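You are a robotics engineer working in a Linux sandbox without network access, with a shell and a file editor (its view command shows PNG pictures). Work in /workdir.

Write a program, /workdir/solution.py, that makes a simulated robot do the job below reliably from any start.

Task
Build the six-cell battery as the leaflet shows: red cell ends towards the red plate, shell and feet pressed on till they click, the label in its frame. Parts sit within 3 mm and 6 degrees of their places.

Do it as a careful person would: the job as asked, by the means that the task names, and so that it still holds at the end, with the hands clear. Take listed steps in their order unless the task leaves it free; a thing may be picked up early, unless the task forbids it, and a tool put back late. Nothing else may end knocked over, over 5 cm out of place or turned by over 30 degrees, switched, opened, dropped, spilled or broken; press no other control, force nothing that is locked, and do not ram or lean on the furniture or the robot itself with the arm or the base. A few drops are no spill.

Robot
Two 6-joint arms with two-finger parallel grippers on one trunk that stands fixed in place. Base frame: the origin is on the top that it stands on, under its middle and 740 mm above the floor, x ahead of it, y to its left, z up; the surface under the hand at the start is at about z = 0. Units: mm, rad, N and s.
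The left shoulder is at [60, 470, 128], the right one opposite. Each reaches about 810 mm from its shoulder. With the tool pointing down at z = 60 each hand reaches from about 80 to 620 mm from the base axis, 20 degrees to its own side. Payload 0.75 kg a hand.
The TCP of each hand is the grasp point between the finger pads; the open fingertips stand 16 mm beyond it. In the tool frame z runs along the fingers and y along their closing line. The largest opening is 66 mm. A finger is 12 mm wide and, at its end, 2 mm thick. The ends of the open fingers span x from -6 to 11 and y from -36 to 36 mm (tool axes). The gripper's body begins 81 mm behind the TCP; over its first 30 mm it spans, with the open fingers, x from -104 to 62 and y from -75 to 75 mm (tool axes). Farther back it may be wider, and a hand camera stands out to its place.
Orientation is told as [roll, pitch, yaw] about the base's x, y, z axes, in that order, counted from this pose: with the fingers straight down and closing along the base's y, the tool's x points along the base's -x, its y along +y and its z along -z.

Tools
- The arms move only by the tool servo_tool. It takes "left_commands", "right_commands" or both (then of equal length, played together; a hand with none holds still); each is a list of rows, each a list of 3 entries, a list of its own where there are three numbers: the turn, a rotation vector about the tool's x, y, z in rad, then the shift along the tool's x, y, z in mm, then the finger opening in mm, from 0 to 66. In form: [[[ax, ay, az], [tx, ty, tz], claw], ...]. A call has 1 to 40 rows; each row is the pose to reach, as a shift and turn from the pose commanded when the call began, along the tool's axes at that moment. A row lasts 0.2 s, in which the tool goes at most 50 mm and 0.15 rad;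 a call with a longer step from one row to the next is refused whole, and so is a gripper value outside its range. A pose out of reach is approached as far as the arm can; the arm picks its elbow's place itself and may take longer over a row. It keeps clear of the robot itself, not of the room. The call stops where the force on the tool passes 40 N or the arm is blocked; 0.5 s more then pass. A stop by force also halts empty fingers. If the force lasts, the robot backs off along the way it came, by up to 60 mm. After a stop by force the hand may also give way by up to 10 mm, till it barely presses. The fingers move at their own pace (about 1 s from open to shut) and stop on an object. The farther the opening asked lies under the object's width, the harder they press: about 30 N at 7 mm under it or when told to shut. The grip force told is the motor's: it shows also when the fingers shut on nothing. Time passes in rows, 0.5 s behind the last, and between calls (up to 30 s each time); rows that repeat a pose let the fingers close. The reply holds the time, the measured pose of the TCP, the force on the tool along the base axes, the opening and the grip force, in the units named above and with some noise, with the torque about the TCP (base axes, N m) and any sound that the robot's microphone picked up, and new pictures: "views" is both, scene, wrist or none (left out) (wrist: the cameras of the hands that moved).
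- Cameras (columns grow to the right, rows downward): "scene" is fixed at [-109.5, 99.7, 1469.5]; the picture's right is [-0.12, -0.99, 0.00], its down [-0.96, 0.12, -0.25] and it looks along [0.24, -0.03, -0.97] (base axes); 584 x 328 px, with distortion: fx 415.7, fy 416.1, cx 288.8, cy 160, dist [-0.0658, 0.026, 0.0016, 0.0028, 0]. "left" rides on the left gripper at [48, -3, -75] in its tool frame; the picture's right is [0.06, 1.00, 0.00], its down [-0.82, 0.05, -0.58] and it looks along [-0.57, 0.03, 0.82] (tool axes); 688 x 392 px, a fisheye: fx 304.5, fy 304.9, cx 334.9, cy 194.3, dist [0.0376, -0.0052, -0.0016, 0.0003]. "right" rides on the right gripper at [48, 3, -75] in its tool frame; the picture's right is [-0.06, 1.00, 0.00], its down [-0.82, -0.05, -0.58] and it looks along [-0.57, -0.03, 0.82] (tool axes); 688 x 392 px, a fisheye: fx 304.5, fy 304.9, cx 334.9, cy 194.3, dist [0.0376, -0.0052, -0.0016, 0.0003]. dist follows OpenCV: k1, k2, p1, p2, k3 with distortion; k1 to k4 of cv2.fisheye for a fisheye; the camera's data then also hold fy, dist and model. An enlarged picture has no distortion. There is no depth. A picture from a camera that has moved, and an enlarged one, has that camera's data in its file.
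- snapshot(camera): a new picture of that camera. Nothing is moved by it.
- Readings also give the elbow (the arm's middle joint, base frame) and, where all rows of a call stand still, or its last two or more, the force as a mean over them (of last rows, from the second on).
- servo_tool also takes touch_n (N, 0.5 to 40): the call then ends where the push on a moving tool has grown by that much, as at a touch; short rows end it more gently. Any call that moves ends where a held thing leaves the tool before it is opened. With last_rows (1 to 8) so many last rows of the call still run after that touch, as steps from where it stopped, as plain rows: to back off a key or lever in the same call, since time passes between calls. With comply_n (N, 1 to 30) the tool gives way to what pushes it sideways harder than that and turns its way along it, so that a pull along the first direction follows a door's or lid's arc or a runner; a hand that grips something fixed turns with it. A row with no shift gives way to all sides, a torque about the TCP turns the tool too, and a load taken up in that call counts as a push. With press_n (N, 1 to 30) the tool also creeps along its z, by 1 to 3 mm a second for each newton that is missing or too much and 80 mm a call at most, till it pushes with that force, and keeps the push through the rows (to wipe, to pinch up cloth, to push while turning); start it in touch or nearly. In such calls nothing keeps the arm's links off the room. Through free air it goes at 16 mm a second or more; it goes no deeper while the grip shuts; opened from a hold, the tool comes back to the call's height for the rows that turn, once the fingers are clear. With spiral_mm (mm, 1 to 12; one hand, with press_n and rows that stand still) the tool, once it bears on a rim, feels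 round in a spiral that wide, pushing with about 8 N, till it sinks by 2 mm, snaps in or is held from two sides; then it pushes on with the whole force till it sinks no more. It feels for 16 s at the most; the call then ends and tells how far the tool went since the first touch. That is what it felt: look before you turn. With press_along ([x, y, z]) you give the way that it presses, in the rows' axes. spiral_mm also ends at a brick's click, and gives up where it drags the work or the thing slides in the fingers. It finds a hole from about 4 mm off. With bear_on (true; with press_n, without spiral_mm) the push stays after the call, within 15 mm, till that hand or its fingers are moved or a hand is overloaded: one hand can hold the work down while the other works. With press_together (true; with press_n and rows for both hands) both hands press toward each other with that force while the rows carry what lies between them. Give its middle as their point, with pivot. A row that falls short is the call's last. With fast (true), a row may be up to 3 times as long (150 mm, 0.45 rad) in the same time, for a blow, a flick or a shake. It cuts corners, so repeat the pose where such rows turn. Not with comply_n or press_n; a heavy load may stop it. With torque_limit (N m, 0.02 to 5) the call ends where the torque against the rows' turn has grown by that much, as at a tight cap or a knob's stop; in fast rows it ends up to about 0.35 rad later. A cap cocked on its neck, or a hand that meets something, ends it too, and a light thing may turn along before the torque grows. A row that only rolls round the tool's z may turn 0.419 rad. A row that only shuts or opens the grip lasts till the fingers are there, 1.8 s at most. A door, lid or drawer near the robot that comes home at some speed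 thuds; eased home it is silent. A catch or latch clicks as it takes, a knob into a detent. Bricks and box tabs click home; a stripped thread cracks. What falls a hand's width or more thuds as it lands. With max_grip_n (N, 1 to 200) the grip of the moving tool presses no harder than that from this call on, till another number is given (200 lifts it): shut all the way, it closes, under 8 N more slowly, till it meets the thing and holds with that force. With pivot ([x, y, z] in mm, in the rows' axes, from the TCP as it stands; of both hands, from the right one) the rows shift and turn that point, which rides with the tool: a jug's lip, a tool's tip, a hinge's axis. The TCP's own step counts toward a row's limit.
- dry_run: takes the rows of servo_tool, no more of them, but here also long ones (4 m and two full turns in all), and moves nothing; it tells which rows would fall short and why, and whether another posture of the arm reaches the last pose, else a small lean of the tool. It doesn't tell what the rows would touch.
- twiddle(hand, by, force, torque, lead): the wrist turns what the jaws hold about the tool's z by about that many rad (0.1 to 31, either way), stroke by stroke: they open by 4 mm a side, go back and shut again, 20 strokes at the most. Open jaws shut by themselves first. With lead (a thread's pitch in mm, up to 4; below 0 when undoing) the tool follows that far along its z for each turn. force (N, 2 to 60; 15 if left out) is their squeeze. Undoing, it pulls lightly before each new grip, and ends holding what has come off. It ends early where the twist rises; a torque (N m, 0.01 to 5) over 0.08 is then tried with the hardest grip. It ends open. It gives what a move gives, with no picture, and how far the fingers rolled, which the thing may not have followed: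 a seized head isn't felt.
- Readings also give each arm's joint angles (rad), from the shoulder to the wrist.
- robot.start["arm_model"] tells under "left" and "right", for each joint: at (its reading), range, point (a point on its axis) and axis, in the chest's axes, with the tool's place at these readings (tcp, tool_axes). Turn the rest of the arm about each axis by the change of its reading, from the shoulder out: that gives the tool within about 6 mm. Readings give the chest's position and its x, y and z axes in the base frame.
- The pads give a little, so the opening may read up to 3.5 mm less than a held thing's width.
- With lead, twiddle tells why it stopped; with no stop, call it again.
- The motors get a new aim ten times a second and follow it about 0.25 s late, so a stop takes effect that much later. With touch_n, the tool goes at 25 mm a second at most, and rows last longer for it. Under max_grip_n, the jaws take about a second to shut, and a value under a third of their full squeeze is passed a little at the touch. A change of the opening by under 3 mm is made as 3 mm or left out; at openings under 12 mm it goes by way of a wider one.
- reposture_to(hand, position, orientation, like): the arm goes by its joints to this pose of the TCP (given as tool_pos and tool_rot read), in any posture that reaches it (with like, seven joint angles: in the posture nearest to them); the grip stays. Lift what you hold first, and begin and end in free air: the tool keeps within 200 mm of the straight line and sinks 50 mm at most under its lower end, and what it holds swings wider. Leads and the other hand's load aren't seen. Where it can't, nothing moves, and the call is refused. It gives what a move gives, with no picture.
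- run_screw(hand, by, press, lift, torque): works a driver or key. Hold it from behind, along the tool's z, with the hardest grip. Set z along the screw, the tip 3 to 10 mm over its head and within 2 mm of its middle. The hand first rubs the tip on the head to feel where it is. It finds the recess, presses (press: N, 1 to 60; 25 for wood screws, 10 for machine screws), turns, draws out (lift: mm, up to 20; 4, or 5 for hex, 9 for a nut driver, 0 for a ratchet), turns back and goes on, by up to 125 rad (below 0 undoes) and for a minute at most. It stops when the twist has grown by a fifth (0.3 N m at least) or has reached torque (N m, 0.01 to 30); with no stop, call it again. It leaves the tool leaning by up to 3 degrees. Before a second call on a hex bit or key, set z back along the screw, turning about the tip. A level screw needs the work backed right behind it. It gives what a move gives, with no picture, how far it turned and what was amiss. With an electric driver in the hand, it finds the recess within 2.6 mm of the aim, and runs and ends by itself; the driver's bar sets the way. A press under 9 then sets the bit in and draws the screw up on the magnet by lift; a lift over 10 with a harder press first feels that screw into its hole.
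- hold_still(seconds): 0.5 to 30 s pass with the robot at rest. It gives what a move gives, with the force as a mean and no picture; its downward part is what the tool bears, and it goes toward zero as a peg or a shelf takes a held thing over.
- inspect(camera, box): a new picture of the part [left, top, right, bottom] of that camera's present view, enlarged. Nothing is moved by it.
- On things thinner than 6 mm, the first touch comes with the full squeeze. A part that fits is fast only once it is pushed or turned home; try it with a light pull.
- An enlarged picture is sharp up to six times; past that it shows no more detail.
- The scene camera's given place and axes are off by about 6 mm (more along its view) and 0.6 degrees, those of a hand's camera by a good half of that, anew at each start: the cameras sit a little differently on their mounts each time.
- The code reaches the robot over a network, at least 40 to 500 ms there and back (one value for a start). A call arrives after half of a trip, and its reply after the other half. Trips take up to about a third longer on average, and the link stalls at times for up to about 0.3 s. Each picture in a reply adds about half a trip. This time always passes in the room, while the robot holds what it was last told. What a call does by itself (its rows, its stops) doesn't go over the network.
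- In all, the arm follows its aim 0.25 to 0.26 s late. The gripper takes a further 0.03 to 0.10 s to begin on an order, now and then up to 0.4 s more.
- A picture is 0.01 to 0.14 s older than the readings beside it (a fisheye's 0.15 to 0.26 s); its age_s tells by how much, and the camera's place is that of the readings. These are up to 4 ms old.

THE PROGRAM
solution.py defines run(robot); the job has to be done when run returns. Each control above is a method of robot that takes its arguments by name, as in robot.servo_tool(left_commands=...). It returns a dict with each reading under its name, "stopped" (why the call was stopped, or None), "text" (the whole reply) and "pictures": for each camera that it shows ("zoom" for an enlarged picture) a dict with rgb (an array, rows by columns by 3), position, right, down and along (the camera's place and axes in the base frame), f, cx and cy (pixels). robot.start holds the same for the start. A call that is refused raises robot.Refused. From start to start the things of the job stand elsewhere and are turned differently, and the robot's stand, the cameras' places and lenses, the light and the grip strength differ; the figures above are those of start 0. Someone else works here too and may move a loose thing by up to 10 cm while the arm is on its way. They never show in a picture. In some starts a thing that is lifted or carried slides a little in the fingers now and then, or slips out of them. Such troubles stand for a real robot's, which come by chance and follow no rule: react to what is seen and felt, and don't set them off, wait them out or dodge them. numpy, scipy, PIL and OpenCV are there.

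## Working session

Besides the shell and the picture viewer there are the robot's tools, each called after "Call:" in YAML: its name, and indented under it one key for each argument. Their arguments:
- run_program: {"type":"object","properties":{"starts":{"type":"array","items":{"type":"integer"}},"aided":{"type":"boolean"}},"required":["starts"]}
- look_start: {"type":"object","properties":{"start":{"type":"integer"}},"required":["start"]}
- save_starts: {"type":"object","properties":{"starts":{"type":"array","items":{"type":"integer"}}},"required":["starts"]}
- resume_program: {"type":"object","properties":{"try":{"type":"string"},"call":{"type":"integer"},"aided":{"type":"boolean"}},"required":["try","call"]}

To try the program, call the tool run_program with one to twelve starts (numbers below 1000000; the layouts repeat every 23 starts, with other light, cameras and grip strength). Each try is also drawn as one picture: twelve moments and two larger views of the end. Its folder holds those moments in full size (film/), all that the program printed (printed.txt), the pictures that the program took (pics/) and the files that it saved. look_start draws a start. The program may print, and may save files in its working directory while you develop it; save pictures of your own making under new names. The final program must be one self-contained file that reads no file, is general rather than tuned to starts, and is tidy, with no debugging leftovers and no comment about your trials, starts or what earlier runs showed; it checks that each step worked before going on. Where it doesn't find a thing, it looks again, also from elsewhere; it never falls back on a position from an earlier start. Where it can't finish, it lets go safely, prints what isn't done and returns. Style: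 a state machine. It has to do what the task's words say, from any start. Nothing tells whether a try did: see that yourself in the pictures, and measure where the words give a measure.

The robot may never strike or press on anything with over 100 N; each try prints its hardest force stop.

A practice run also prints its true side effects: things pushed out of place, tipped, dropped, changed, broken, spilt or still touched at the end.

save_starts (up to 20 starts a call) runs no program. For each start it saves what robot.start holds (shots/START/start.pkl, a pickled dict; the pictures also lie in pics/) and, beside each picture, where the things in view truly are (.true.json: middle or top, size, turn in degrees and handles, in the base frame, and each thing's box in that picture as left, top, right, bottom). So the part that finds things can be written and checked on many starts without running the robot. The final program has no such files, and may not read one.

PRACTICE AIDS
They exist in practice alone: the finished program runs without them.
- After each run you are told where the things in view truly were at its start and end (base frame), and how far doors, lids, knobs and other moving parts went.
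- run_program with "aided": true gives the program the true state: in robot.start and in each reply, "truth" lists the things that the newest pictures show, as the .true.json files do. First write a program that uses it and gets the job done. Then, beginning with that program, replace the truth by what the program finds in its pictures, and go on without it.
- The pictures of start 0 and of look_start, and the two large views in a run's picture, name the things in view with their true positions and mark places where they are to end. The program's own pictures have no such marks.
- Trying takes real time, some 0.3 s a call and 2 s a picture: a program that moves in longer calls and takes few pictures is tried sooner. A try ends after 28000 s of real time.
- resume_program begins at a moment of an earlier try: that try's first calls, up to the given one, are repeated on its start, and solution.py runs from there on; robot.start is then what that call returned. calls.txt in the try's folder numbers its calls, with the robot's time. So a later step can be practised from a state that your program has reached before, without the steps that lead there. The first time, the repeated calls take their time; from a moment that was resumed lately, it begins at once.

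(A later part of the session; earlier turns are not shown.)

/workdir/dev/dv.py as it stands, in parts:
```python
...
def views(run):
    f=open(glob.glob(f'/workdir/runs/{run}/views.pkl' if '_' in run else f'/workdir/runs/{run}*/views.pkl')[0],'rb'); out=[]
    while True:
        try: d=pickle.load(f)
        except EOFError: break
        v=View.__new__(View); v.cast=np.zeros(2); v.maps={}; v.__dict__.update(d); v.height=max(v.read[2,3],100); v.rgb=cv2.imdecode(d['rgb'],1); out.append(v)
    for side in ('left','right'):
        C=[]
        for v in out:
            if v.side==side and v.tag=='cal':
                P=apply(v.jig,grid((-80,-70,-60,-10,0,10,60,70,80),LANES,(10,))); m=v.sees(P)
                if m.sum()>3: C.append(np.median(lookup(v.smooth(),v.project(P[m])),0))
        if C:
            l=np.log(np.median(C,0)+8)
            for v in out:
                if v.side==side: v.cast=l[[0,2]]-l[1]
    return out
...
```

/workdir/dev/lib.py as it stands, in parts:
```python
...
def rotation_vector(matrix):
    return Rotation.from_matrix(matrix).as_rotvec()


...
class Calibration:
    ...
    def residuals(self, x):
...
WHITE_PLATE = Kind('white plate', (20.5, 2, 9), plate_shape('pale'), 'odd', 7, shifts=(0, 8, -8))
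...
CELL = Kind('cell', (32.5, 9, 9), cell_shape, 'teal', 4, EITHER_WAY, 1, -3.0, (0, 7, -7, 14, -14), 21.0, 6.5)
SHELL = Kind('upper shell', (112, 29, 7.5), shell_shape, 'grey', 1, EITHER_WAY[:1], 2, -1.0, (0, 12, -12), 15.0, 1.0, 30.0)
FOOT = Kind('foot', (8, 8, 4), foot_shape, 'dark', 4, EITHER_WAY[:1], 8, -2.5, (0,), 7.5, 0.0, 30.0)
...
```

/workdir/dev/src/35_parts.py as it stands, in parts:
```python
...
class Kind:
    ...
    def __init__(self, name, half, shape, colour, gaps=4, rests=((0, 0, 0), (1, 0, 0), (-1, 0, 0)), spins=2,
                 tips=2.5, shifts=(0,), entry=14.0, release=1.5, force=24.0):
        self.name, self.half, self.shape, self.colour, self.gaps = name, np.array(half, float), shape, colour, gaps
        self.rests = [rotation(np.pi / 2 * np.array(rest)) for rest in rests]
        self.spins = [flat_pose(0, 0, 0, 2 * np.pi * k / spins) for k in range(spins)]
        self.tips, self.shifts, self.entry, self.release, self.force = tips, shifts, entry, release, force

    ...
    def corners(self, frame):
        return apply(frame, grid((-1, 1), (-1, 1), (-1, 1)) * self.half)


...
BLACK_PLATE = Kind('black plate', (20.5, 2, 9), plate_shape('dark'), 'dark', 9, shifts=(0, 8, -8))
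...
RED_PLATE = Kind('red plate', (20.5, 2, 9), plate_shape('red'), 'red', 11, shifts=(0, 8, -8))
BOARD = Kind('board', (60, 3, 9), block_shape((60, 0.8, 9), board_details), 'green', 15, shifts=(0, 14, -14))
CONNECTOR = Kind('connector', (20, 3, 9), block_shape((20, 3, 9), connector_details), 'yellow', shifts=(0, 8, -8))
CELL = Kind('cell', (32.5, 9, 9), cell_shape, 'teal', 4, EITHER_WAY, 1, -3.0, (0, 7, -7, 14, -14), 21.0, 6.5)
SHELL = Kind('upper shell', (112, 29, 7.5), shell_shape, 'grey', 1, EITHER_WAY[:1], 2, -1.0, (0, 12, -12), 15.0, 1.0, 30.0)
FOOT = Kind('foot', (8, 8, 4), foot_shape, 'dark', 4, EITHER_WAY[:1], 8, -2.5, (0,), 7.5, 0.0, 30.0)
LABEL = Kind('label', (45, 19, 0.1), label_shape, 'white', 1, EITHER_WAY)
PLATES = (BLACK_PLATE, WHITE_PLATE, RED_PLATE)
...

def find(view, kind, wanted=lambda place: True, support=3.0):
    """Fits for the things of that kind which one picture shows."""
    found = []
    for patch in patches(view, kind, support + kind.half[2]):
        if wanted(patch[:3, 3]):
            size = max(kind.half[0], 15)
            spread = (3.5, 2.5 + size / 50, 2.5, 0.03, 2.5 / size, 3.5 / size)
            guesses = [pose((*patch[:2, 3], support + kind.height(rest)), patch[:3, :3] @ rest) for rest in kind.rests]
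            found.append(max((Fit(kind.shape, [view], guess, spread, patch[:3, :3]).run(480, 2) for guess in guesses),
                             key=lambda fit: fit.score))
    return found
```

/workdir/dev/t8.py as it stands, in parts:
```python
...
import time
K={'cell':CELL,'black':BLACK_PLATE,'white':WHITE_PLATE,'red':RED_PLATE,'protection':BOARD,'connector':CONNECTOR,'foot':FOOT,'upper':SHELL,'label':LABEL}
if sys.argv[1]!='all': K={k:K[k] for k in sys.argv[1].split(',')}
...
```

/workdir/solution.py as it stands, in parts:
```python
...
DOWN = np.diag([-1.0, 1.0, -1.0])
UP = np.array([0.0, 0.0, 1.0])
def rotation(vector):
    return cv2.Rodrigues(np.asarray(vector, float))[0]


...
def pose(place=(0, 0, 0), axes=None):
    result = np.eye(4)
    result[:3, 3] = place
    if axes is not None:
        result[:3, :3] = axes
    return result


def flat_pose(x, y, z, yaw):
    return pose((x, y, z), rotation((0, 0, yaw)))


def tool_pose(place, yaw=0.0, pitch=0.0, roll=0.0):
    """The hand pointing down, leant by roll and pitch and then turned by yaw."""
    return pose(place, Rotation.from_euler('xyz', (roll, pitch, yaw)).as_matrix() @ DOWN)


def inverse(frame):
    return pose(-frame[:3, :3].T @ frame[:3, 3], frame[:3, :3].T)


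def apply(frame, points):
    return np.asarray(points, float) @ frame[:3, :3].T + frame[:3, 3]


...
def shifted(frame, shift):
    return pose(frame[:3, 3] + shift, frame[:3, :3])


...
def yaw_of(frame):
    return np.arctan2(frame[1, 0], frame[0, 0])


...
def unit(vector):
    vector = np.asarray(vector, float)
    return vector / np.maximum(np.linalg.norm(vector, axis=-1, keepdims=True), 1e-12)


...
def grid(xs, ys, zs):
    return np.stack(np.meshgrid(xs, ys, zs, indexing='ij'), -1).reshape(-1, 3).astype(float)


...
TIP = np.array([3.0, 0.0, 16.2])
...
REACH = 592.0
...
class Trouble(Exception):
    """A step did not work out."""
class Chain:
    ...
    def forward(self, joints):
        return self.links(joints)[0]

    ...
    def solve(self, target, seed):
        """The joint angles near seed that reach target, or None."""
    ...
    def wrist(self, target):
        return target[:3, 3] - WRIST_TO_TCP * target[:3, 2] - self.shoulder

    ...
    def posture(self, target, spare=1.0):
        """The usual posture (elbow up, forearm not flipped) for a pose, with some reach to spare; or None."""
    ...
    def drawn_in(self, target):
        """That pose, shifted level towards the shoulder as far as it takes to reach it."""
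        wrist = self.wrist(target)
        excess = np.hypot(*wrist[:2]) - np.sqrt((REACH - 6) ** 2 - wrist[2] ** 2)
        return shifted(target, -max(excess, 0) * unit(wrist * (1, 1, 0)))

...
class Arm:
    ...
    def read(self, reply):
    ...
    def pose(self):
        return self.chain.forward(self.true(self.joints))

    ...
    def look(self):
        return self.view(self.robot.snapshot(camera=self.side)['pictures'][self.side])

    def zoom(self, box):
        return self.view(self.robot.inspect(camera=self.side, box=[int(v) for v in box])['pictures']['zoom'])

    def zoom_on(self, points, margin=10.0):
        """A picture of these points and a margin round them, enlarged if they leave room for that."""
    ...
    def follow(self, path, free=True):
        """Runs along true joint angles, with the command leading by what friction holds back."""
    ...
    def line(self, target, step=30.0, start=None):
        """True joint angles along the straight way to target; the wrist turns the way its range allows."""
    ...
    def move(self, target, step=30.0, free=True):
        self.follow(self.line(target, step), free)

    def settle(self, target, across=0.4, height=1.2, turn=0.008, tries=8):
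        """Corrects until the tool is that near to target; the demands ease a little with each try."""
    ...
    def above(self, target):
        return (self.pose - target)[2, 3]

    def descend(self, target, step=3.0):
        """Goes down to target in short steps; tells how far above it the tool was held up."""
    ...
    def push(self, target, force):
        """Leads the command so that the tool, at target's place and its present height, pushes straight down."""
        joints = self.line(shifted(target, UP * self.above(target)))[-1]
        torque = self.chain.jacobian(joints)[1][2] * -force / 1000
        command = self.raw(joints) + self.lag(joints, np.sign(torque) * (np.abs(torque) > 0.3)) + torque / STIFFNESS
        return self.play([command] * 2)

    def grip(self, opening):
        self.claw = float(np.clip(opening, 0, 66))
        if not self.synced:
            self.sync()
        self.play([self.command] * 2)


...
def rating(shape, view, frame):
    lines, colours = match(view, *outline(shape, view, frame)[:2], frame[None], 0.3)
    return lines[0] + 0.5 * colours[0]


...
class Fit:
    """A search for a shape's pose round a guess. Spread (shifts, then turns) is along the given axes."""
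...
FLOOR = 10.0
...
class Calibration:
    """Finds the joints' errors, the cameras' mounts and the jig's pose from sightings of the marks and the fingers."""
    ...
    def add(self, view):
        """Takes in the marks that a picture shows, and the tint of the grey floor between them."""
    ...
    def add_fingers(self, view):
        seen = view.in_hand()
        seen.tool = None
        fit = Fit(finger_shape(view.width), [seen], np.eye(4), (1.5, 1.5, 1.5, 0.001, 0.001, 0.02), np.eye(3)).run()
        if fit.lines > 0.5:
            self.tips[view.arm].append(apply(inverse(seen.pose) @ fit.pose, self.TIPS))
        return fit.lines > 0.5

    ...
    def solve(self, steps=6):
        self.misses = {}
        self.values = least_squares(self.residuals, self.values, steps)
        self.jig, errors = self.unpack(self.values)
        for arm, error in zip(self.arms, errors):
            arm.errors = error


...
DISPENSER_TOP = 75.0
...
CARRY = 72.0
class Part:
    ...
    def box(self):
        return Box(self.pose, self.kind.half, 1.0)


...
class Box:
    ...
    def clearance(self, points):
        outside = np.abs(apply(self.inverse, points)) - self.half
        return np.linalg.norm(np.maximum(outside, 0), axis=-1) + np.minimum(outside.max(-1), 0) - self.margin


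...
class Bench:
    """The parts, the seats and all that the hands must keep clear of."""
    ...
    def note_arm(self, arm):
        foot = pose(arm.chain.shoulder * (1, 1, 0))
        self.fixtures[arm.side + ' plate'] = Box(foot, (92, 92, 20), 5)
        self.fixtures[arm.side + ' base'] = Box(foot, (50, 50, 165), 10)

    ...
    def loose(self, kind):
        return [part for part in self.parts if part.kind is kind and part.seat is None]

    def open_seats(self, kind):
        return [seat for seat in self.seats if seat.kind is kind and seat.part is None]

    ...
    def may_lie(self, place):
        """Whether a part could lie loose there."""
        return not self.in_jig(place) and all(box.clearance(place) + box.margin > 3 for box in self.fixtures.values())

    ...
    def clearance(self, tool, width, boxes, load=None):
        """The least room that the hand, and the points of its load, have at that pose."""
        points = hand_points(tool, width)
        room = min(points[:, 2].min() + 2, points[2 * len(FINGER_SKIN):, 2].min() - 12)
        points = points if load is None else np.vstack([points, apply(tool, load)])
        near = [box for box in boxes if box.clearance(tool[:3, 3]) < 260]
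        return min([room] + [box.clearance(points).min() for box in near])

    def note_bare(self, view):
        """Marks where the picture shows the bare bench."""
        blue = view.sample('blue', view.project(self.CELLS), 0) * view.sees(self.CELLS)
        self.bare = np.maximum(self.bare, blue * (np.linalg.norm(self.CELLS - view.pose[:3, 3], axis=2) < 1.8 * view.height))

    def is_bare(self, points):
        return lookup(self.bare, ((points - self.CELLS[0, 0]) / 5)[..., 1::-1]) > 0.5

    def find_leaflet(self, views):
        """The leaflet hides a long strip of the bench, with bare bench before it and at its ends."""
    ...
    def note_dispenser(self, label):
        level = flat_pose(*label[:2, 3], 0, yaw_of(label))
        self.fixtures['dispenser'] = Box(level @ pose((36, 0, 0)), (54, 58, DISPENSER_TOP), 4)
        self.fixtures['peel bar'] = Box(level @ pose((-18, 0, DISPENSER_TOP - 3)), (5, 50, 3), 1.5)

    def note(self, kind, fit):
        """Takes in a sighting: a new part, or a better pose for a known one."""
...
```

```bash
cd /workdir && cat > dev/src/50_skills.py <<'EOF'
# --------------------------------------------------------------------------- what an arm can do

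LEANS = (0.0, 0.15, -0.15, 0.3, -0.3, 0.42, -0.42)
HOVER = 24.0


def holding(along, tips, flip=0.0, lean=0.0):
    """The tool's pose in the frame of a part that it holds from above."""
    return tool_pose((along, 0, tips + 5 * abs(np.sin(lean))), flip, lean) @ pose(-TIP)


def holds(part):
    """The ways to take a part, each with its awkwardness."""
    kind = part.kind
    if part.toppled:
        upright = pose(axes=rotation((-np.sign(part.pose[2, 1]) * np.pi / 2, 0, 0)))
        return [(upright @ holding(way * min(kind.half[0] - 9, 14), 1.0 - kind.half[1], flip, lean), 10 * abs(lean))
                for way in (1, -1) for flip in (0, np.pi) for lean in LEANS[:5]]
    flips = (0, np.pi) if len(kind.spins) == 1 else (0,)
    return [(holding(along, kind.tips, flip, lean), abs(along) / 7 + 10 * abs(lean))
            for along in kind.shifts for flip in flips for lean in LEANS]


def squared(frame):
    """A held part's pose in the tool's frame as the pads leave it: midway between them and parallel to them."""
    k = np.abs(frame[1, :3]).argmax()
    across = frame[:3, k] * np.sign(frame[1, k])
    return pose(frame[:3, 3] * (1, 0, 1), rotation(np.cross(across, (0, 1, 0))) @ frame[:3, :3])


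def thickness(kind, hold):
    return 2 * kind.half[np.abs(hold[:3, 1]).argmax()]


def sighting(point, distance, yaw, pitch=0.0, roll=0.0):
    """The tool's pose from which its camera sees that point at that distance, between the fingers."""
    return tool_pose(point, yaw, pitch, roll) @ pose(-np.array([48, 0, -75]) - distance * unit((-0.36, 0, 0.93)))


class Worker(Arm):
    """An arm that knows the bench: it keeps clear of things, looks at parts, takes them and sets them down."""

    def __init__(self, robot, side, bench):
        super().__init__(robot, side)
        self.bench, self.parking = bench, tool_pose((280, self.sign * 400, 230))
        bench.note_arm(self)

    # ---- getting about

    def load(self):
        if self.held is not None:
            return apply(self.in_hand, grid(np.linspace(-1, 1, 9), (-1, 1), (-1, 1)) * self.held.kind.half)

    def room(self, tool):
        return self.bench.clearance(tool, max(self.width, self.claw), self.bench.boxes([self.held]), self.load())

    def can_go(self, tool, room=10.0):
        return self.chain.posture(tool) is not None and self.room(tool) > room

    def raised(self, tool, height):
        return self.chain.drawn_in(shifted(tool, UP * max(height - tool[2, 3], 0)))

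    def routes(self, target):
        """Ways to target, the lowest and shortest first, as their room to spare and their joint angles."""
        for height in (CARRY, 100, 135, 180):
            first, last = self.raised(self.pose, height), self.raised(target, height)
            hub = np.array([270, self.sign * 200, height])
            for stops in ([last], [pose(hub, first[:3, :3]), last], [pose(hub, last[:3, :3]), last]):
                try:
                    rise, across = self.line(first, 12.0), []
                    for stop in stops:
                        across += self.line(stop, start=(rise + across)[-1])
                    fall = self.line(target, 12.0, across[-1])
                except Trouble:
                    continue
                room = min(self.room(self.chain.forward(joints)) for joints in rise[-1:] + across)
                yield room, rise + rise[-1:] * (len(rise) > 1) + across + across[-1:] * (len(fall) > 1) + fall

    def travel(self, target):
        """Goes up, across and down to target."""
        room, path = -np.inf, None
        for route in self.routes(target):
            room, path = max((room, path), route, key=lambda option: option[0])
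            if room > 9:
                break
        if room < 0:
            raise Trouble('the %s arm has no clear way' % self.side)
        self.follow(path)

    def rise(self, height):
        self.move(self.chain.drawn_in(self.pose if height <= 0 else shifted(self.pose, UP * height)), 5.0, free=False)

    def park(self):
        if np.linalg.norm((self.pose - self.parking)[:3, 3]) > 30:
            self.travel(self.parking)

    def cheapest(self, frames, hold, opening, boxes):
        """Of the frames on which to use that hold, the one with most room: its cost and the frame."""
        options = [(np.inf, None)]
        for frame in frames:
            tool = frame @ hold
            joints = self.chain.posture(tool)
            if joints is not None and self.chain.posture(shifted(tool, UP * 35), 0.4) is not None:
                room = self.bench.clearance(tool, opening, boxes)
                options.append((max(4 - room, 0) + 2 * max(-room, 0) + 0.2 * abs(joints[5]), frame))
        return min(options, key=lambda option: option[0])

    # ---- looking

    def picture_of(self, kind, frame, margin=10.0):
        return self.zoom_on(kind.corners(frame), margin)

    def vantage(self, point, distance, yaw, turns):
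        """The first pose, of those turned from yaw by these angles, from which to look at a point; or None."""
        for extra, pitch in ((0, 0.0), (0, 0.25), (0, -0.25), (45, 0.0), (45, 0.3), (45, -0.3)):
            for turn in turns:
                tool = sighting(point, distance + extra, yaw + turn, pitch)
                if self.can_go(tool):
                    return tool

    def side_view(self, kind, frame, tool):
        """A picture of a part from beside the pose in which the tool is to work on it."""
        yaw = yaw_of(tool @ pose(axes=DOWN))
        vantage = self.vantage(frame[:3, 3], max(110 + kind.half[0], 140), yaw, (0.8, -0.8, 0.45, -0.45, 1.4, -1.4, 0))
        self.travel(self.raised(tool, 100) if vantage is None else vantage)
        return self.picture_of(kind, frame, 25.0)

    def measure_load(self):
        """Finds how the part lies in the fingers."""
        kind = self.held.kind
        view = self.picture_of(kind, self.pose @ self.in_hand).in_hand()
        fit = Fit(kind.shape, [view], self.in_hand, (2, 0.25, 1.2, 0.003, 1.5 / max(kind.half[0], 20), 0.004), np.eye(3)).run()
        if fit.score < 0.5:
            raise Trouble('the %s is not seen in the hand' % kind.name)
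        self.in_hand = fit.pose

    # ---- handling

    def take(self, part, frame, hold):
        """Comes down from just above a part and closes on it."""
        tool, width = frame @ hold, thickness(part.kind, hold)
        self.grip(width + 10)
        self.settle(tool @ pose((0, 0, -16)), across=1.0, height=2.5, turn=0.02)
        self.move(tool @ pose((0, 0, -3)), 4.0)
        self.settle(tool, across=0.8, height=0.7, turn=0.015, tries=4)
        if np.linalg.norm((self.pose - tool)[:3, 3]) > 3:
            raise Trouble('the fingers do not get round the %s' % part.kind.name)
        in_hand = squared(inverse(self.pose) @ frame)
        self.grip(0)
        if not max(width - 4.5, 1.0) < self.width < width + 2:
            self.grip(width + 10)
            raise Trouble('the fingers missed the %s' % part.kind.name)
        self.held, self.in_hand = part, in_hand

    def tool_for(self, frame):
        return frame @ inverse(self.in_hand)

    def let_go(self, by=9.0):
        self.held.pose = self.pose @ self.in_hand
        self.held, self.in_hand = None, None
        self.grip(max(self.width + by, 13))

    def set_down(self, frame):
        """Stands the held part on the bench."""
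        self.travel(shifted(self.tool_for(frame), UP * HOVER))
        self.measure_load()
        tool = self.tool_for(frame)
        self.settle(shifted(tool, UP * 8), across=1.5, height=2.0)
        self.descend(shifted(tool, UP * -0.5), 2.0)
        self.let_go(14.0)
        self.rise(HOVER)

    def slot_in(self, goal, offsets):
        """Lowers the held part into its seat, trying each sideways offset until it goes in."""
        kind = self.held.kind
        for offset in offsets:
            self.measure_load()
            tool = self.tool_for(goal @ pose((*offset, 0)))
            self.settle(shifted(tool, UP * kind.entry))
            if self.descend(shifted(tool, UP * kind.release)) < kind.play:
                return
            self.move(shifted(tool, UP * (kind.entry + 3)), 3.0, free=False)
        raise Trouble('the %s does not go into its seat' % kind.name)

    def tuck_in(self, goal):
        """Lowers a cell with one end first, slides that end against its plate and lets the other end down."""
        self.measure_load()

        def tool(way, along, height, tilt):
            return self.tool_for(goal @ pose((way * along, 0, height), rotation((0, way * tilt, 0))))
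        way = min((1, -1), key=lambda way: np.linalg.norm(self.chain.wrist(tool(way, 0, 20, 0.13))))
        self.settle(tool(way, -1.5, CELL.entry, 0.13), across=0.7)
        if self.descend(tool(way, -1.5, 15.5, 0.13)) < CELL.play:
            self.move(tool(way, 2.0, 15.5, 0.13), 1.2, free=False)
            self.move(tool(way, 1.2, 11.5, 0.0), 1.2, free=False)
            if self.descend(tool(way, 0.6, CELL.release, 0.0)) < CELL.play:
                return
        raise Trouble('the cell does not go between its plates')

    def press(self, tool, force, deep=0.5):
        """Presses with the fingertips, ever harder, until they get to tool or a click is heard; tells how far above they end."""
        self.travel(shifted(tool, UP * 14))
        self.settle(shifted(tool, UP * 12), across=0.8, height=2.0, turn=0.02)
        self.descend(tool)
        clicked = False
        for share in (0.35, 0.6, 0.8, 1.0):
            if clicked or self.above(tool) < deep:
                break
            clicked = 'click' in self.push(tool, share * force)['text']
        gap = self.above(tool)
        self.move(shifted(tool, UP * 14), 4.0, free=False)
        return gap, clicked
EOF
cat > dev/src/60_job.py <<'EOF'
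# --------------------------------------------------------------------------- the job

# Views of the jig, for the right arm: distance, yaw, pitch, roll, and how far towards the arm's own side.
HIGH_VIEWS = ((260, 0, 0.3, -0.2, 40), (200, 0, 0, 0.1, 0), (190, 0.9, 0.2, 0, 30), (250, 1.57, -0.1, 0, 30),
              (200, 1.57, 0.3, 0, 30), (300, 0.6, 0, 0.3, 0), (190, -0.7, 0.1, 0.3, 30), (240, -1.2, 0.35, 0, 60))
LOW_VIEWS = ((140, -1.57, 0, 0, 0), (140, -1.57, 0, 0, 60), (135, 0, 0, 0, 30), (140, 1.57, 0, 0, -30),
             (140, 1.57, 0, 0, 40), (135, 2.9, 0, 0, 30))
# Places of the left hand, and its pitch, from which it sees its half of the bench.
SURVEY = (((330, 470, 270), 0.3), ((410, 380, 290), -0.05), ((380, 150, 270), -0.1), ((260, 170, 260), 0.3),
          ((160, 190, 270), 0.45))
KINDS = (BLACK_PLATE, RED_PLATE, BOARD, CONNECTOR, CELL, SHELL, FOOT)
RELAY = 9.0


class Plan:
    """Which arm takes a part, by which hold on which of its frames, and to which pose (None: to the bench)."""

    def __init__(self, cost=np.inf, arm=None, hold=None, frame=None, goal=None):
        self.cost, self.arm, self.hold, self.frame, self.goal = cost, arm, hold, frame, goal


class Job:
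    """The state machine. Each state is a method that returns the next state, or None at the end."""

    def __init__(self, robot):
        self.robot, self.bench = robot, Bench()
        self.arms = [Worker(robot, side, self.bench) for side in ('left', 'right')]
        self.calibration = Calibration(self.arms)
        self.seat, self.part, self.plan, self.arm = None, None, None, None
        self.doubted, self.last_seen = [], None

    def run(self, state):
        while state is not None:
            try:
                state = state()
            except (Trouble, self.robot.Refused) as trouble:
                print('Trouble:', trouble)
                state = self.recover

    def other(self, arm):
        return self.arms[arm is self.arms[0]]

    def use(self, arm):
        self.other(arm).park()
        self.arm = arm
        return arm

    # ---- getting to know the place

    def view_jig(self, arm, views, lowest):
        for distance, yaw, pitch, roll, aside in views:
            for extra in (0, 30, 60, 90):
                point = self.calibration.jig[:3, 3] + (0, arm.sign * (aside + extra), FLOOR)
                tool = sighting(point, distance, -arm.sign * yaw, pitch, -arm.sign * roll)
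                if tool[2, 3] > lowest and arm.can_go(tool):
                    arm.travel(tool)
                    self.calibration.add(arm.look())
                    break

    def find_jig(self):
        """Each arm finds the jig's marks, views them from all round, and then looks at its own fingers."""
        for arm in self.arms[::-1]:
            self.use(arm)
            for x, y in ((280, 120), (280, 20), (280, 220), (360, 100), (220, 100)):
                arm.travel(tool_pose((x, arm.sign * y, 190), 0, 0.2))
                if self.calibration.add(arm.look()):
                    break
            else:
                raise Trouble('the jig is not found')
            self.view_jig(arm, HIGH_VIEWS, 100)
            arm.travel(tool_pose((250, arm.sign * 280, 150), 0, 0.3))
            for opening in (22, 66):
                arm.grip(opening)
                self.robot.hold_still(seconds=0.5)
                self.calibration.add_fingers(arm.zoom((215, 75, 455, 235)))
        self.calibration.solve()
        self.bench.jig = self.calibration.jig
        return self.survey

    def survey(self):
        """Looks over the whole bench, and notes the leaflet, the dispenser and the parts."""
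        views = []
        for arm in self.arms:
            self.use(arm)
            for (x, y, z), pitch in SURVEY[::-1]:
                arm.travel(tool_pose((x, arm.sign * y, z), 0, pitch))
                views.append(arm.look())
                self.bench.note_bare(views[-1])
        self.bench.find_leaflet(views)
        labels = [fit for view in views for fit in find(view, LABEL, self.bench.may_lie, DISPENSER_TOP)]
        if not labels:
            raise Trouble('the label is not found')
        best = max(labels, key=lambda fit: fit.score)
        self.bench.note(LABEL, best)
        self.bench.note_dispenser(best.pose)
        for kind in KINDS:
            for view in views:
                self.note_all(view, kind)
        return self.refine

    def note_all(self, view, kind):
        def wanted(place):
            return self.bench.may_lie(place) and not any(
                other is kind and np.linalg.norm((place - spot)[:2]) < 12 for other, spot in self.doubted)
        for fit in find(view, kind, wanted):
            if fit.score > 0.5:
                self.bench.note(kind, fit)

    def refine(self):
        """Views the marks from the height at which the hands will work."""
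        for arm in self.arms[::-1]:
            self.view_jig(self.use(arm), LOW_VIEWS, 50)
        self.calibration.solve()
        self.bench.jig = self.calibration.jig
        return self.choose

    # ---- what to do next

    def choose(self):
        """The next seat of the leaflet, and for it the part that lies farthest to the same side."""
        self.seat = next((seat for seat in self.bench.seats if seat.part is None), None)
        if self.seat is None:
            return self.finish
        seats = self.bench.open_seats(self.seat.kind)
        parts = sorted(self.bench.loose(self.seat.kind), key=lambda part: -part.score)[:len(seats)]
        if not parts:
            return self.search
        parts = [part for part in parts if part.score > parts[0].score - 0.3]
        side = np.sign(self.seat.pose[0, 3] - np.mean([seat.pose[0, 3] for seat in seats]))
        if self.part not in parts:
            self.part = max(parts, key=lambda part: -side * part.place[1])
        return self.take_label if self.part.kind is LABEL else self.fetch

    def make_plan(self, part, arms):
        """The cheapest way to take a part and bring it on; by way of the bench where no hold serves at both ends."""
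        kind, options = part.kind, []
        frames = [part.pose] if part.toppled else [part.pose @ spin for spin in kind.spins]
        round_part = self.bench.boxes([part])
        round_seat = self.bench.boxes([part] + [other for other in self.bench.parts if other.kind is CELL], jig=False)
        for arm in self.arms:
            for hold, awkward in holds(part):
                width = thickness(kind, hold)
                goals = self.meetings(arm, hold) if part.toppled else [self.bench.goal(self.seat) @ spin for spin in kind.spins]
                options.append((arm, hold, awkward, arm.cheapest(goals, hold, width + 6, round_seat)))
        relay = np.inf if part.toppled else RELAY + min(awkward + put for _, _, awkward, (put, _) in options)
        best = Plan()
        for arm, hold, awkward, (put, goal) in sorted(options, key=lambda option: option[2] + option[3][0]):
            if arm in arms and awkward + min(put, relay) < best.cost:
                pick, frame = arm.cheapest(frames, hold, thickness(kind, hold) + 10, round_part)
                if awkward + pick + min(put, relay) < best.cost:
                    best = Plan(awkward + pick + min(put, relay), arm, hold, frame, goal if put <= relay else None)
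        if best.arm is None:
            raise Trouble('the %s is out of reach' % kind.name)
        return best

    @staticmethod
    def meetings(arm, hold):
        """The pose in which an arm holds out a toppled part, its top turned to the other arm."""
        frames = [pose((290, 0, 130), rotation((arm.sign * np.pi / 4, 0, 0)) @ rotation((0, 0, yaw))) for yaw in (0, np.pi)]
        return [frame for frame in frames if (frame @ hold)[2, 2] < 0]

    def search(self):
        """Looks for a missing part: where it was last, beside its fellows, and then all over the bench."""
        kind = self.seat.kind
        fellows = PLATES if kind in PLATES else ()
        places = [] if self.last_seen is None else [self.last_seen]
        places += [part.place for part in self.bench.parts if part.kind in fellows and part.seat is None]
        places += [np.array([x, y, 0.0]) for y in (300, 500, 100, -100, -300, -500) for x in (390, 170)]
        for place in places:
            arm = self.use(self.arms[int(place[1] < 0)])
            arm.grip(66)
            for turns in ((0, 0.5, -0.5, 1.0, -1.0), (1.3, -1.3, 2.0, -2.0)):
                tool = arm.vantage(place * (1, 1, 0), 300, 0, turns)
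                if tool is not None:
                    arm.travel(tool)
                    self.note_all(arm.zoom_on(place[None] * (1, 1, 0), 125), kind)
            if any(part.score > 0.7 for part in self.bench.loose(kind)):
                return self.choose
        self.doubted = []
        raise Trouble('no %s is found' % kind.name)

    # ---- moving one part

    def lose(self, part):
        self.bench.parts.remove(part)
        self.last_seen = part.place
        self.doubted.append((part.kind, part.place))

    def fetch(self):
        """Measures the part from two sides, takes it and lifts it."""
        part, kind = self.part, self.part.kind
        plan = self.make_plan(part, self.arms)
        arm = self.use(plan.arm)
        arm.grip(66)
        views = [arm.side_view(kind, part.pose, plan.frame @ plan.hold)]
        fit = locate(views[0], kind, part.pose)
        if fit.score < 0.6:
            self.lose(part)
            return self.choose
        part.pose, part.score = fit.pose, max(fit.score, part.score)
        plan = self.make_plan(part, [arm])
        arm.travel(shifted(plan.frame @ plan.hold, UP * HOVER))
        views.append(arm.picture_of(kind, part.pose))
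        fit = Fit(kind.shape, views, plan.frame, spread_of(kind, 1.5)).run()
        if min(rating(kind.shape, view, fit.pose) for view in views) < 0.55:
            raise Trouble('the %s is not where it was' % kind.name)
        part.pose, self.plan, self.last_seen = fit.pose, plan, fit.pose[:3, 3]
        arm.take(part, fit.pose, plan.hold)
        arm.rise(HOVER + 6)
        return self.hand_over if part.toppled else self.relay if plan.goal is None else self.insert

    def relay(self):
        """Stands the part on a bare spot from where it can be taken to its seat."""
        arm, part = self.arm, self.part
        kind, hold = part.kind, inverse(arm.in_hand)
        boxes = self.bench.boxes([part])
        side = 1 if self.bench.goal(self.seat)[1, 3] > 0 else -1
        ground = grid(np.linspace(-1, 1, 9) * (kind.half[0] + 10), np.linspace(-1, 1, 5) * (kind.half[1] + 14), (0,))
        spots = []
        for x, y, yaw in grid(range(110, 440, 15), range(-120, 130, 15), np.arange(8) * np.pi / 4):
            frame = flat_pose(x, y, 0, yaw)
            points = apply(frame, ground)
            if np.linalg.norm(arm.chain.wrist(frame @ hold)) < REACH - 15 and self.bench.is_bare(points).all():
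                room = min(box.clearance(points + 10 * UP).min() for box in boxes)
                if room > 0:
                    spots.append((abs(y - side * 20) / 20 - min(room, 25) / 5, shifted(frame, UP * kind.half[2])))
        best = (np.inf, None)
        for _, frame in sorted(spots, key=lambda spot: spot[0])[:200]:
            cost = arm.cheapest([frame], hold, thickness(kind, hold) + 14, boxes)[0]
            if cost < best[0]:
                part.pose = frame
                plan = self.make_plan(part, self.arms)
                best = min(best, (cost + plan.cost + 20 * (plan.goal is None), frame), key=lambda option: option[0])
                if best[0] < 4:
                    break
        if best[1] is None:
            raise Trouble('there is no room to put the %s down' % kind.name)
        arm.set_down(best[1])
        self.last_seen = part.place
        return self.choose

    def hand_over(self):
        """Passes a toppled part to the other hand, which takes it by its faces."""
        giver, taker, part = self.arm, self.other(self.arm), self.part
        kind = part.kind
        giver.travel(giver.tool_for(self.plan.goal))
        giver.measure_load()
        frame = giver.pose @ giver.in_hand
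        along = -np.sign(inverse(giver.in_hand)[0, 3]) * min(kind.half[0] - 9, 14)
        hold = min((holding(along, kind.tips, flip) for flip in (0, np.pi)),
                   key=lambda hold: taker.cheapest([frame], hold, 20, [])[0])
        taker.grip(40)
        taker.move(frame @ hold @ pose((0, 0, -90)))
        taker.move(frame @ hold @ pose((0, 0, -HOVER)), 12.0)
        views = [taker.picture_of(kind, frame), giver.picture_of(kind, frame)]
        frame = Fit(kind.shape, views, frame, spread_of(kind, 1.5)).run().pose
        taker.take(part, frame, hold)
        giver.held = None
        giver.grip(thickness(kind, inverse(giver.in_hand)) + 14)
        giver.move(giver.pose @ pose((0, 0, -70)), 10.0)
        self.use(taker)
        boxes = self.bench.boxes([part], jig=False)
        cost, self.plan.goal = taker.cheapest([self.bench.goal(self.seat) @ spin for spin in kind.spins], hold, 12, boxes)
        return self.insert if cost < RELAY else self.relay

    def insert(self):
        arm, part, goal = self.arm, self.part, self.plan.goal
        arm.travel(shifted(arm.tool_for(goal), UP * (part.kind.entry + 8)))
        if part.kind is CELL:
            arm.tuck_in(goal)
        else:
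            arm.slot_in(goal, ((0, 0), (0, 0), (0, 0.9), (0, -0.9), (1.2, 0), (-1.2, 0)))
        arm.let_go(6.0)
        arm.rise(HOVER)
        return self.check

    def check(self):
        """Looks whether the part lies in its seat, and presses it home."""
        arm, part, goal, kind = self.arm, self.part, self.plan.goal, self.part.kind
        tool = arm.pose
        arm.grip(66)
        views = [arm.picture_of(kind, goal), arm.side_view(kind, goal, tool)]
        fit = Fit(kind.shape, views, goal, spread_of(kind, 2.0)).run()
        part.pose = fit.pose
        arm.grip(10 if kind is CELL else 0)
        across = 0 if kind in (CELL, SHELL, FOOT) else np.pi / 2
        presses = [holding(0, kind.half[2], across + flip, lean) for lean in LEANS for flip in (0, np.pi)]
        tool = next(goal @ press for press in presses if arm.can_go(goal @ press, -50))
        gap, clicked = arm.press(tool, kind.force)
        part.seat, self.seat.part, part.pose = self.seat, part, goal
        self.last_seen = None
        return self.choose

    def take_label(self):
        return self.finish

    # ---- the end, and mishaps

    def recover(self):
        return None

    def finish(self):
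        for arm in self.arms:
            arm.park()
        for seat in self.bench.seats:
            if seat.part is None:
                print('Not done: the %s of step %d' % (seat.kind.name, seat.step))


def run(robot):
    job = Job(robot)
    job.run(job.find_jig)
EOF
python3 - <<'EOF'
p='/workdir/dev/src/35_parts.py'; s=open(p).read()
s=s.replace('''def find(view, kind, wanted=lambda place: True, support=3.0):''','''def spread_of(kind, shift):
    """How far a part's pose may be from a guess that is good to about that shift."""
    turn = shift / max(kind.half[0], 15)
    return shift, shift, shift, 0.003 if kind is CELL else min(0.02 * shift, shift / kind.half[1]), turn, turn


def locate(view, kind, guess):
    """The best fit for a part that should be near a guess."""
    fits = find(view, kind, lambda place: np.linalg.norm((place - guess[:3, 3])[:2]) < 25 + kind.half[0] / 2)
    return max(fits + [Fit(kind.shape, [view], guess, spread_of(kind, 3.0)).run()], key=lambda fit: fit.score)


def find(view, kind, wanted=lambda place: True, support=3.0):''')
s=s.replace("entry=14.0, release=1.5, force=24.0):","entry=14.0, release=1.5, play=2.5, force=24.0):")
s=s.replace("self.tips, self.shifts, self.entry, self.release, self.force = tips, shifts, entry, release, force","self.tips, self.shifts, self.entry, self.release, self.play, self.force = tips, shifts, entry, release, play, force")
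s=s.replace("(0, 7, -7, 14, -14), 21.0, 6.5)","(0, 7, -7, 14, -14), 24.0, 6.5)")
s=s.replace("(0, 12, -12), 15.0, 1.0, 30.0)","(0, 12, -12), 15.0, 1.0, 4.0, 30.0)")
s=s.replace("(0,), 7.5, 0.0, 30.0)","(0,), 7.5, 0.0, 3.5, 30.0)")
open(p,'w').write(s)
EOF
grep -n "Refused" -r /workdir/dev/exp /workdir/runs/*/solution.py | head -3; cat runs/019_start11/printed.txt | tail -12 | cut -c1-300; python3 -c "
import pickle; s=pickle.load(open('/workdir/shots/0/start.pkl','rb')); print(s['text'][:1500])"
```

```text
jig [275.76 100.23   0.  ] -89.79107506274313 n 15 med 0.15384730196981167 rms 0.2576498150104824
high 1.02 [ 1.45  0.25  0.41  0.14 -0.25  0.11]
[ 1.1   0.48  1.9  -1.68  0.98  0.75] [ 1.09  0.47  1.93 -1.7   0.97 -2.37]
near 1.19 [-1.99 -1.13  1.07 -0.06 -0.69 -0.28]
0.0 30.0 [-1.1  3.   6.2]
0.0 [ 0.9 -2.9 -2.7] None [{'name': 'rating label', 'centre': [474.0, 108.0, 82.0], 'size': [38.0, 90.0, 0.0], 'yaw': -92.0, 'tilt': 4, 'foot_top_z': [75.0, 88.0]}]
0.0 [ 1.  -1.  -1.2] None [{'name': 'rating label', 'centre': [468.0, 112.0, 87.0], 'size': [38.0, 90.0, 0.0], 'yaw': -92.0, 'tilt': 16, 'foot_top_z': [75.0, 100.0]}]
0.0 [ 0.2 -0.6 -1.5] None [{'name': 'rating label', 'centre': [454.0, 110.0, 100.0], 'size': [38.0, 90.0, 0.0], 'yaw': -92.0, 'tilt': 28, 'foot_top_z': [80.0, 120.0]}]
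0.0 [-0.3  2.  -2.2] None [{'name': 'rating label', 'centre': [440.0, 110.0, 131.0], 'size': [38.0, 90.0, 0.0], 'yaw': -92.0, 'tilt': 28, 'foot_top_z': [111.0, 151.0]}]
t: 0.0
left_tool_pos: [365.4, 204.2, 217.1]
left_tool_rot: [0.009, 0.009, 0.0]
left_contact_force: [-0.8, 0.6, -0.3]
left_torque: [-0.03, 0.01, -0.01]
left_gripper_width: 66.1
left_grasp_force: 0.1
left_joint angles: [0.717, 0.162, 0.0, 1.4, 0.0, 1.592, 0.716]
left_elbow: [141.0, 399.1, 414.0]
right_tool_pos: [338.3, -106.1, 215.9]
right_tool_rot: [-0.011, 0.007, 0.002]
right_contact_force: [-0.4, -0.4, -0.2]
right_torque: [0.02, 0.0, 0.02]
right_gripper_width: 66.1
right_grasp_force: 0.1
right_joint angles: [0.918, 0.361, 0.0, 1.115, 0.0, 1.677, 0.916]
right_elbow: [157.8, -341.2, 387.9]
chest position: [-0.2, 0.1, 128.1]
chest axes: [[1.0, 0.0004, 0.0], [-0.0004, 1.0, 0.0], [0.0, 0.0, 1.0]]
```

```bash
cd /workdir && cat > dev/exp/debug.py <<'EOF'
import pickle as _pickle, sys as _sys, time as _time, zlib as _zlib, base64 as _b64, io as _io, traceback as _tb
np.set_printoptions(precision=1, suppress=True, linewidth=200)
class D: calls = 0; t = 0; views = 0; job = None; truth = []; stop_at = None; state = ''; troubles = 0; only = None
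def log(*a):
    with open('log.txt', 'a') as f: print(*a, file=f)
def six(T): return np.r_[T[:3, 3], np.degrees(rotation_vector(T[:3, :3]))]
class Spy:
    def __init__(s, robot): s.r = robot; s.start = robot.start; s.Refused = robot.Refused
    def __getattr__(s, name):
        def call(**k):
            D.calls += 1
            r = getattr(s.r, name)(**k); D.t = r.get('t', D.t)
            if r.get('truth'): D.truth = r['truth']
            extra = [l for l in r['text'].split('\n') if not l.startswith(('t:', 'left_', 'right_', 'chest')) and 'picture' not in l and 'truth' not in l and l.strip()]
            if extra and name != 'inspect': log('      #%d %s: %s' % (D.calls, name, ' | '.join(extra)[:260]))
            return r
        return call
def keep(view, tag):
    d = {k: v for k, v in view.__dict__.items() if k not in ('arm', 'maps', 'lens')}
    d.update(side=view.arm.side, tag=tag, t=D.t, rgb=cv2.imencode('.jpg', view.rgb, [cv2.IMWRITE_JPEG_QUALITY, 97, cv2.IMWRITE_JPEG_SAMPLING_FACTOR, cv2.IMWRITE_JPEG_SAMPLING_FACTOR_444])[1], truth=D.truth, jig=D.job.calibration.jig if D.job else None)
    with open('views.pkl', 'ab') as f: _pickle.dump(d, f)
def wrap_method(cls, name, after):
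    old = getattr(cls, name)
    def new(self, *a, **k):
        r = old(self, *a, **k); after(self, r, *a, **k); return r
    setattr(cls, name, new)
def _view(self, v, *a):
    v.id = D.views; D.views += 1; keep(v, D.state)
wrap_method(Arm, 'view', _view)
KIND_OF = {id(k.shape): k for k in (BLACK_PLATE, WHITE_PLATE, RED_PLATE, BOARD, CONNECTOR, CELL, SHELL, FOOT, LABEL)}
def truth_of(kind, place):
    word = {'upper shell': 'upper', 'board': 'protection'}.get(kind.name, kind.name.split()[0])
    T = [t for t in D.truth if word in t['name']]
    return min(T, key=lambda t: np.linalg.norm(place - t['centre'])) if T else None
def note_fit(fit, caller):
    kind = KIND_OF.get(id(fit.shape))
    if kind is None or not fit.views: return log('    fit', caller, 'no view') if kind else None
    hand = np.allclose(fit.views[0].tool, np.eye(4))
    with open('fits.pkl', 'ab') as f: _pickle.dump(dict(kind=kind.name, ids=[v.id for v in fit.views], pose=fit.pose, guess=fit.guess, hand=hand, caller=caller, score=fit.score, spread=fit.spread), f)
    t = None if hand else truth_of(kind, fit.pose[:3, 3])
    log('    fit %s v%s %.2f (%.2f %.2f)' % (caller, [v.id for v in fit.views], fit.score, fit.lines, fit.colours), 'moved', six(inverse(fit.guess) @ fit.pose),
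        *(['each', ['%.2f' % rating(fit.shape, v, fit.pose) for v in fit.views]] if len(fit.views) > 1 else []),
        *(['vs truth', fit.pose[:3, 3] - t['centre'], 'tilt', t['tilt']] if t else []))
_run = Fit.run
def run_fit(self, *a, **k):
    _run(self, *a, **k); caller = _sys._getframe(1).f_code.co_name
    if caller not in ('find', '<genexpr>', 'locate', '<listcomp>'): note_fit(self, caller)
    return self
Fit.run = run_fit
_locate = locate
def locate(*a, **k):
    fit = _locate(*a, **k); note_fit(fit, 'locate'); return fit
wrap_method(Arm, 'settle', lambda s, r, T, *a, **k: log('    settle', s.side[0], six(pose((s.pose - T)[:3, 3], s.pose[:3, :3] @ T[:3, :3].T)), '#%d' % D.calls))
wrap_method(Arm, 'descend', lambda s, r, T, *a, **k: log('    descend', (s.pose - T)[:3, 3], 'F', s.force, '#%d' % D.calls))
wrap_method(Arm, 'push', lambda s, r, T, F, *a, **k: log('    push %.0f' % F, (s.pose - T)[:3, 3], 'F', s.force, '#%d' % D.calls))
wrap_method(Arm, 'grip', lambda s, r, w: log('    grip', s.side[0], round(w, 1), '->', s.width) if w < 66 else None)
def _plan(s, p, part, arms):
    if _sys._getframe(2).f_code.co_name != 'relay':
        log('    plan %s %.1f at' % (p.arm.side, p.cost), part.place, 'hold', apply(p.hold, TIP), 'lean %.2f' % np.arccos(min(1, abs(p.hold[2, 2]))), 'relay' if p.goal is None else '')
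wrap_method(Job, 'make_plan', _plan)
class _P(_pickle.Pickler):
    def persistent_id(s, o):
        if isinstance(o, Spy): return 'robot'
        if isinstance(o, Kind): return 'kind:' + o.name
        if isinstance(o, type) and o.__module__ == Job.__module__: return 'class:' + o.__name__
    def reducer_override(s, o):
        if isinstance(o, View):
            d = dict(o.__dict__, maps={}, rgb=np.zeros(o.rgb.shape, np.uint8)); return object.__new__, (View,), d
        return NotImplemented
def checkpoint(job, name):
    f = _io.BytesIO(); _P(f).dump(job)
    with open('ckpt.pkl', 'ab') as g: _pickle.dump((D.calls, name, D.views, _zlib.compress(f.getvalue())), g)
def restore(robot, blob):
    class U(_pickle.Unpickler):
        def persistent_load(s, i):
            return robot if i == 'robot' else globals()[i[6:]] if i.startswith('class') else next(k for k in KIND_OF.values() if k.name == i[5:])
    return U(_io.BytesIO(_zlib.decompress(blob))).load()
STATES = [n for n in 'find_jig survey refine choose search fetch relay hand_over insert check press take_label lay_label smooth_label recover clear_up inspect_all finish'.split() if hasattr(Job, n)]
def _state(name):
    old = getattr(Job, name)
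    def new(self):
        D.state = name
        if name != 'choose':
            log('#%d t%.0f cpu%.0f %s %s' % (D.calls, D.t, _time.process_time(), name, '' if self.seat is None else '%s %s' % (self.seat.kind.name, self.seat.pose[:2, 3])))
        checkpoint(self, name)
        if D.stop_at and D.stop_at(self, name): return None
        try: r = old(self)
        except Exception as e:
            log('  !!', repr(e), '<-', ' '.join(f.name for f in _tb.extract_tb(e.__traceback__) if f.name != 'new')); raise
        if name in ('find_jig', 'refine'):
            c = self.calibration; m = c.residuals(c.values)[0] * 0.4
            log('    jig', c.jig[:3, 3], np.degrees(yaw_of(c.jig)).round(2), 'views', [len(c.sightings[a]) for a in self.arms], 'fingers', [len(c.tips[a]) for a in self.arms], 'med %.2f rms %.2f' % (np.median(abs(m)), m.std()))
        if name in ('survey', 'search'):
            log('    parts', ', '.join('%s %.2f (%d %d)%s' % (p.kind.name, p.score, *p.place[:2], ' T' * bool(p.toppled)) for p in self.bench.parts if p.seat is None), '| leaflet', 'leaflet' in self.bench.fixtures)
        return r
    new.__name__ = name
    setattr(Job, name, new)
for _n in STATES: _state(_n)
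RESUME = None
def begin(robot):
    robot = Spy(robot)
    if RESUME is None:
        D.job = Job(robot); return D.job, D.job.find_jig
    D.calls, name, D.views, blob = _pickle.loads(_b64.b64decode(RESUME))
    D.job = restore(robot, blob); return D.job, getattr(D.job, name)
def run(robot):
    job, state = begin(robot)
    job.run(state)
    print('calls', D.calls, 't', D.t, 'cpu %.0f' % _time.process_time())
EOF
cat > dev/build.sh <<'EOF'
#!/bin/bash
# build.sh            -> final program
# build.sh d [files] [RUNDIR:CALL[:state]] [-e 'python']  -> with debug harness
cd /workdir
python3 - "$@" <<'PY'
import sys,glob,pickle,base64
parts=[open(f).read().strip('\n') for f in sorted(glob.glob('dev/src/*.py'))]
lib='\n\n\n'.join(parts)+'\n'
open('dev/lib.py','w').write(lib)
args=sys.argv[1:]
if args:
    lib+='\n\n'+open('dev/exp/debug.py').read()
    args=args[1:]
    while args:
        f=args.pop(0)
        if f=='-e': lib+='\n'+args.pop(0)+'\n'
        elif ':' in f:
            run,call,*name=f.split(':'); g=open(glob.glob(f'runs/{run}*/ckpt.pkl')[0],'rb'); C=[]
            while True:
                try: C.append(pickle.load(g))
                except EOFError: break
            c=[c for c in C if c[0]==int(call) and (not name or c[1]==name[0])][0]; print('resume at',c[:3])
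            lib+='\nRESUME = %r\n'%base64.b64encode(pickle.dumps(c)).decode()
        else: lib+='\n\n'+open(f).read()
open('solution.py','w').write(lib)
PY
python3 -m py_compile solution.py && wc -l solution.py
EOF
dev/build.sh d
```

```text
1839 solution.py
```

Call:
run_program:
  starts: [11]
  aided: true

```text
start 11: the program ran to its end; ended at 1100 s after 591 calls; force stops 0; side effects: none; picture: runs/020_start11/film.png
truly, at the start (base frame, mm): round cell middle [200.0, 518.0, 14.0], turned -74.0 degrees; round cell middle [459.0, 421.0, 9.0], turned -135.0 degrees; round cell middle [252.0, 568.0, 9.0], turned 54.0 degrees; round cell middle [104.0, 114.0, 9.0], turned -110.0 degrees; round cell middle [379.0, 136.0, 9.0], turned 92.0 degrees; round cell middle [100.0, 292.0, 9.0], turned 68.0 degrees; black contact plate middle [377.0, 365.0, 15.0], turned -90.0 degrees; white contact plate middle [377.0, 465.0, 15.0], turned -90.0 degrees; white contact plate middle [377.0, 315.0, 15.0], turned -90.0 degrees; red contact plate middle [377.0, 415.0, 15.0], turned -90.0 degrees; green protection board middle [167.0, 98.0, 9.0], turned -99.0 degrees; yellow connector middle [280.0, -202.0, 15.0], turned -156.0 degrees; rating label middle [474.0, 110.0, 75.0], turned -92.0 degrees; upper shell middle [362.0, -157.0, 16.0], turned -108.0 degrees; rubber foot middle [475.0, -69.0, 4.0], turned 150.0 degrees; rubber foot middle [134.0, -132.0, 4.0], turned 143.0 degrees
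truly, at the end (base frame, mm): round cell middle [260.0, 100.0, 19.0], turned -90.0 degrees; round cell middle [282.0, 170.0, 19.0], turned -90.0 degrees; round cell middle [283.0, 29.0, 19.0], turned -90.0 degrees; round cell middle [260.0, 29.0, 19.0], turned -90.0 degrees; round cell middle [283.0, 100.0, 19.0], turned -90.0 degrees; black contact plate middle [271.0, 205.0, 19.0], turned -90.0 degrees; white contact plate middle [271.0, 135.0, 19.0], turned -91.0 degrees; white contact plate middle [271.0, 65.0, 19.0], turned -89.0 degrees; red contact plate middle [271.0, -6.0, 19.0], turned -90.0 degrees; green protection board middle [298.0, 130.0, 19.0], turned -90.0 degrees; yellow connector middle [298.0, 29.0, 20.0], turned -90.0 degrees; rating label middle [474.0, 110.0, 75.0], turned -92.0 degrees; upper shell middle [362.0, -157.0, 16.0], turned -108.0 degrees; rubber foot middle [475.0, -69.0, 4.0], turned 150.0 degrees; rubber foot middle [134.0, -132.0, 4.0], turned 143.0 degrees; parts board middle [305.0, 391.0, 7.0], turned -90.0 degrees
Trouble: the left arm fell short
calls 591 t 1099.5 cpu 51
```

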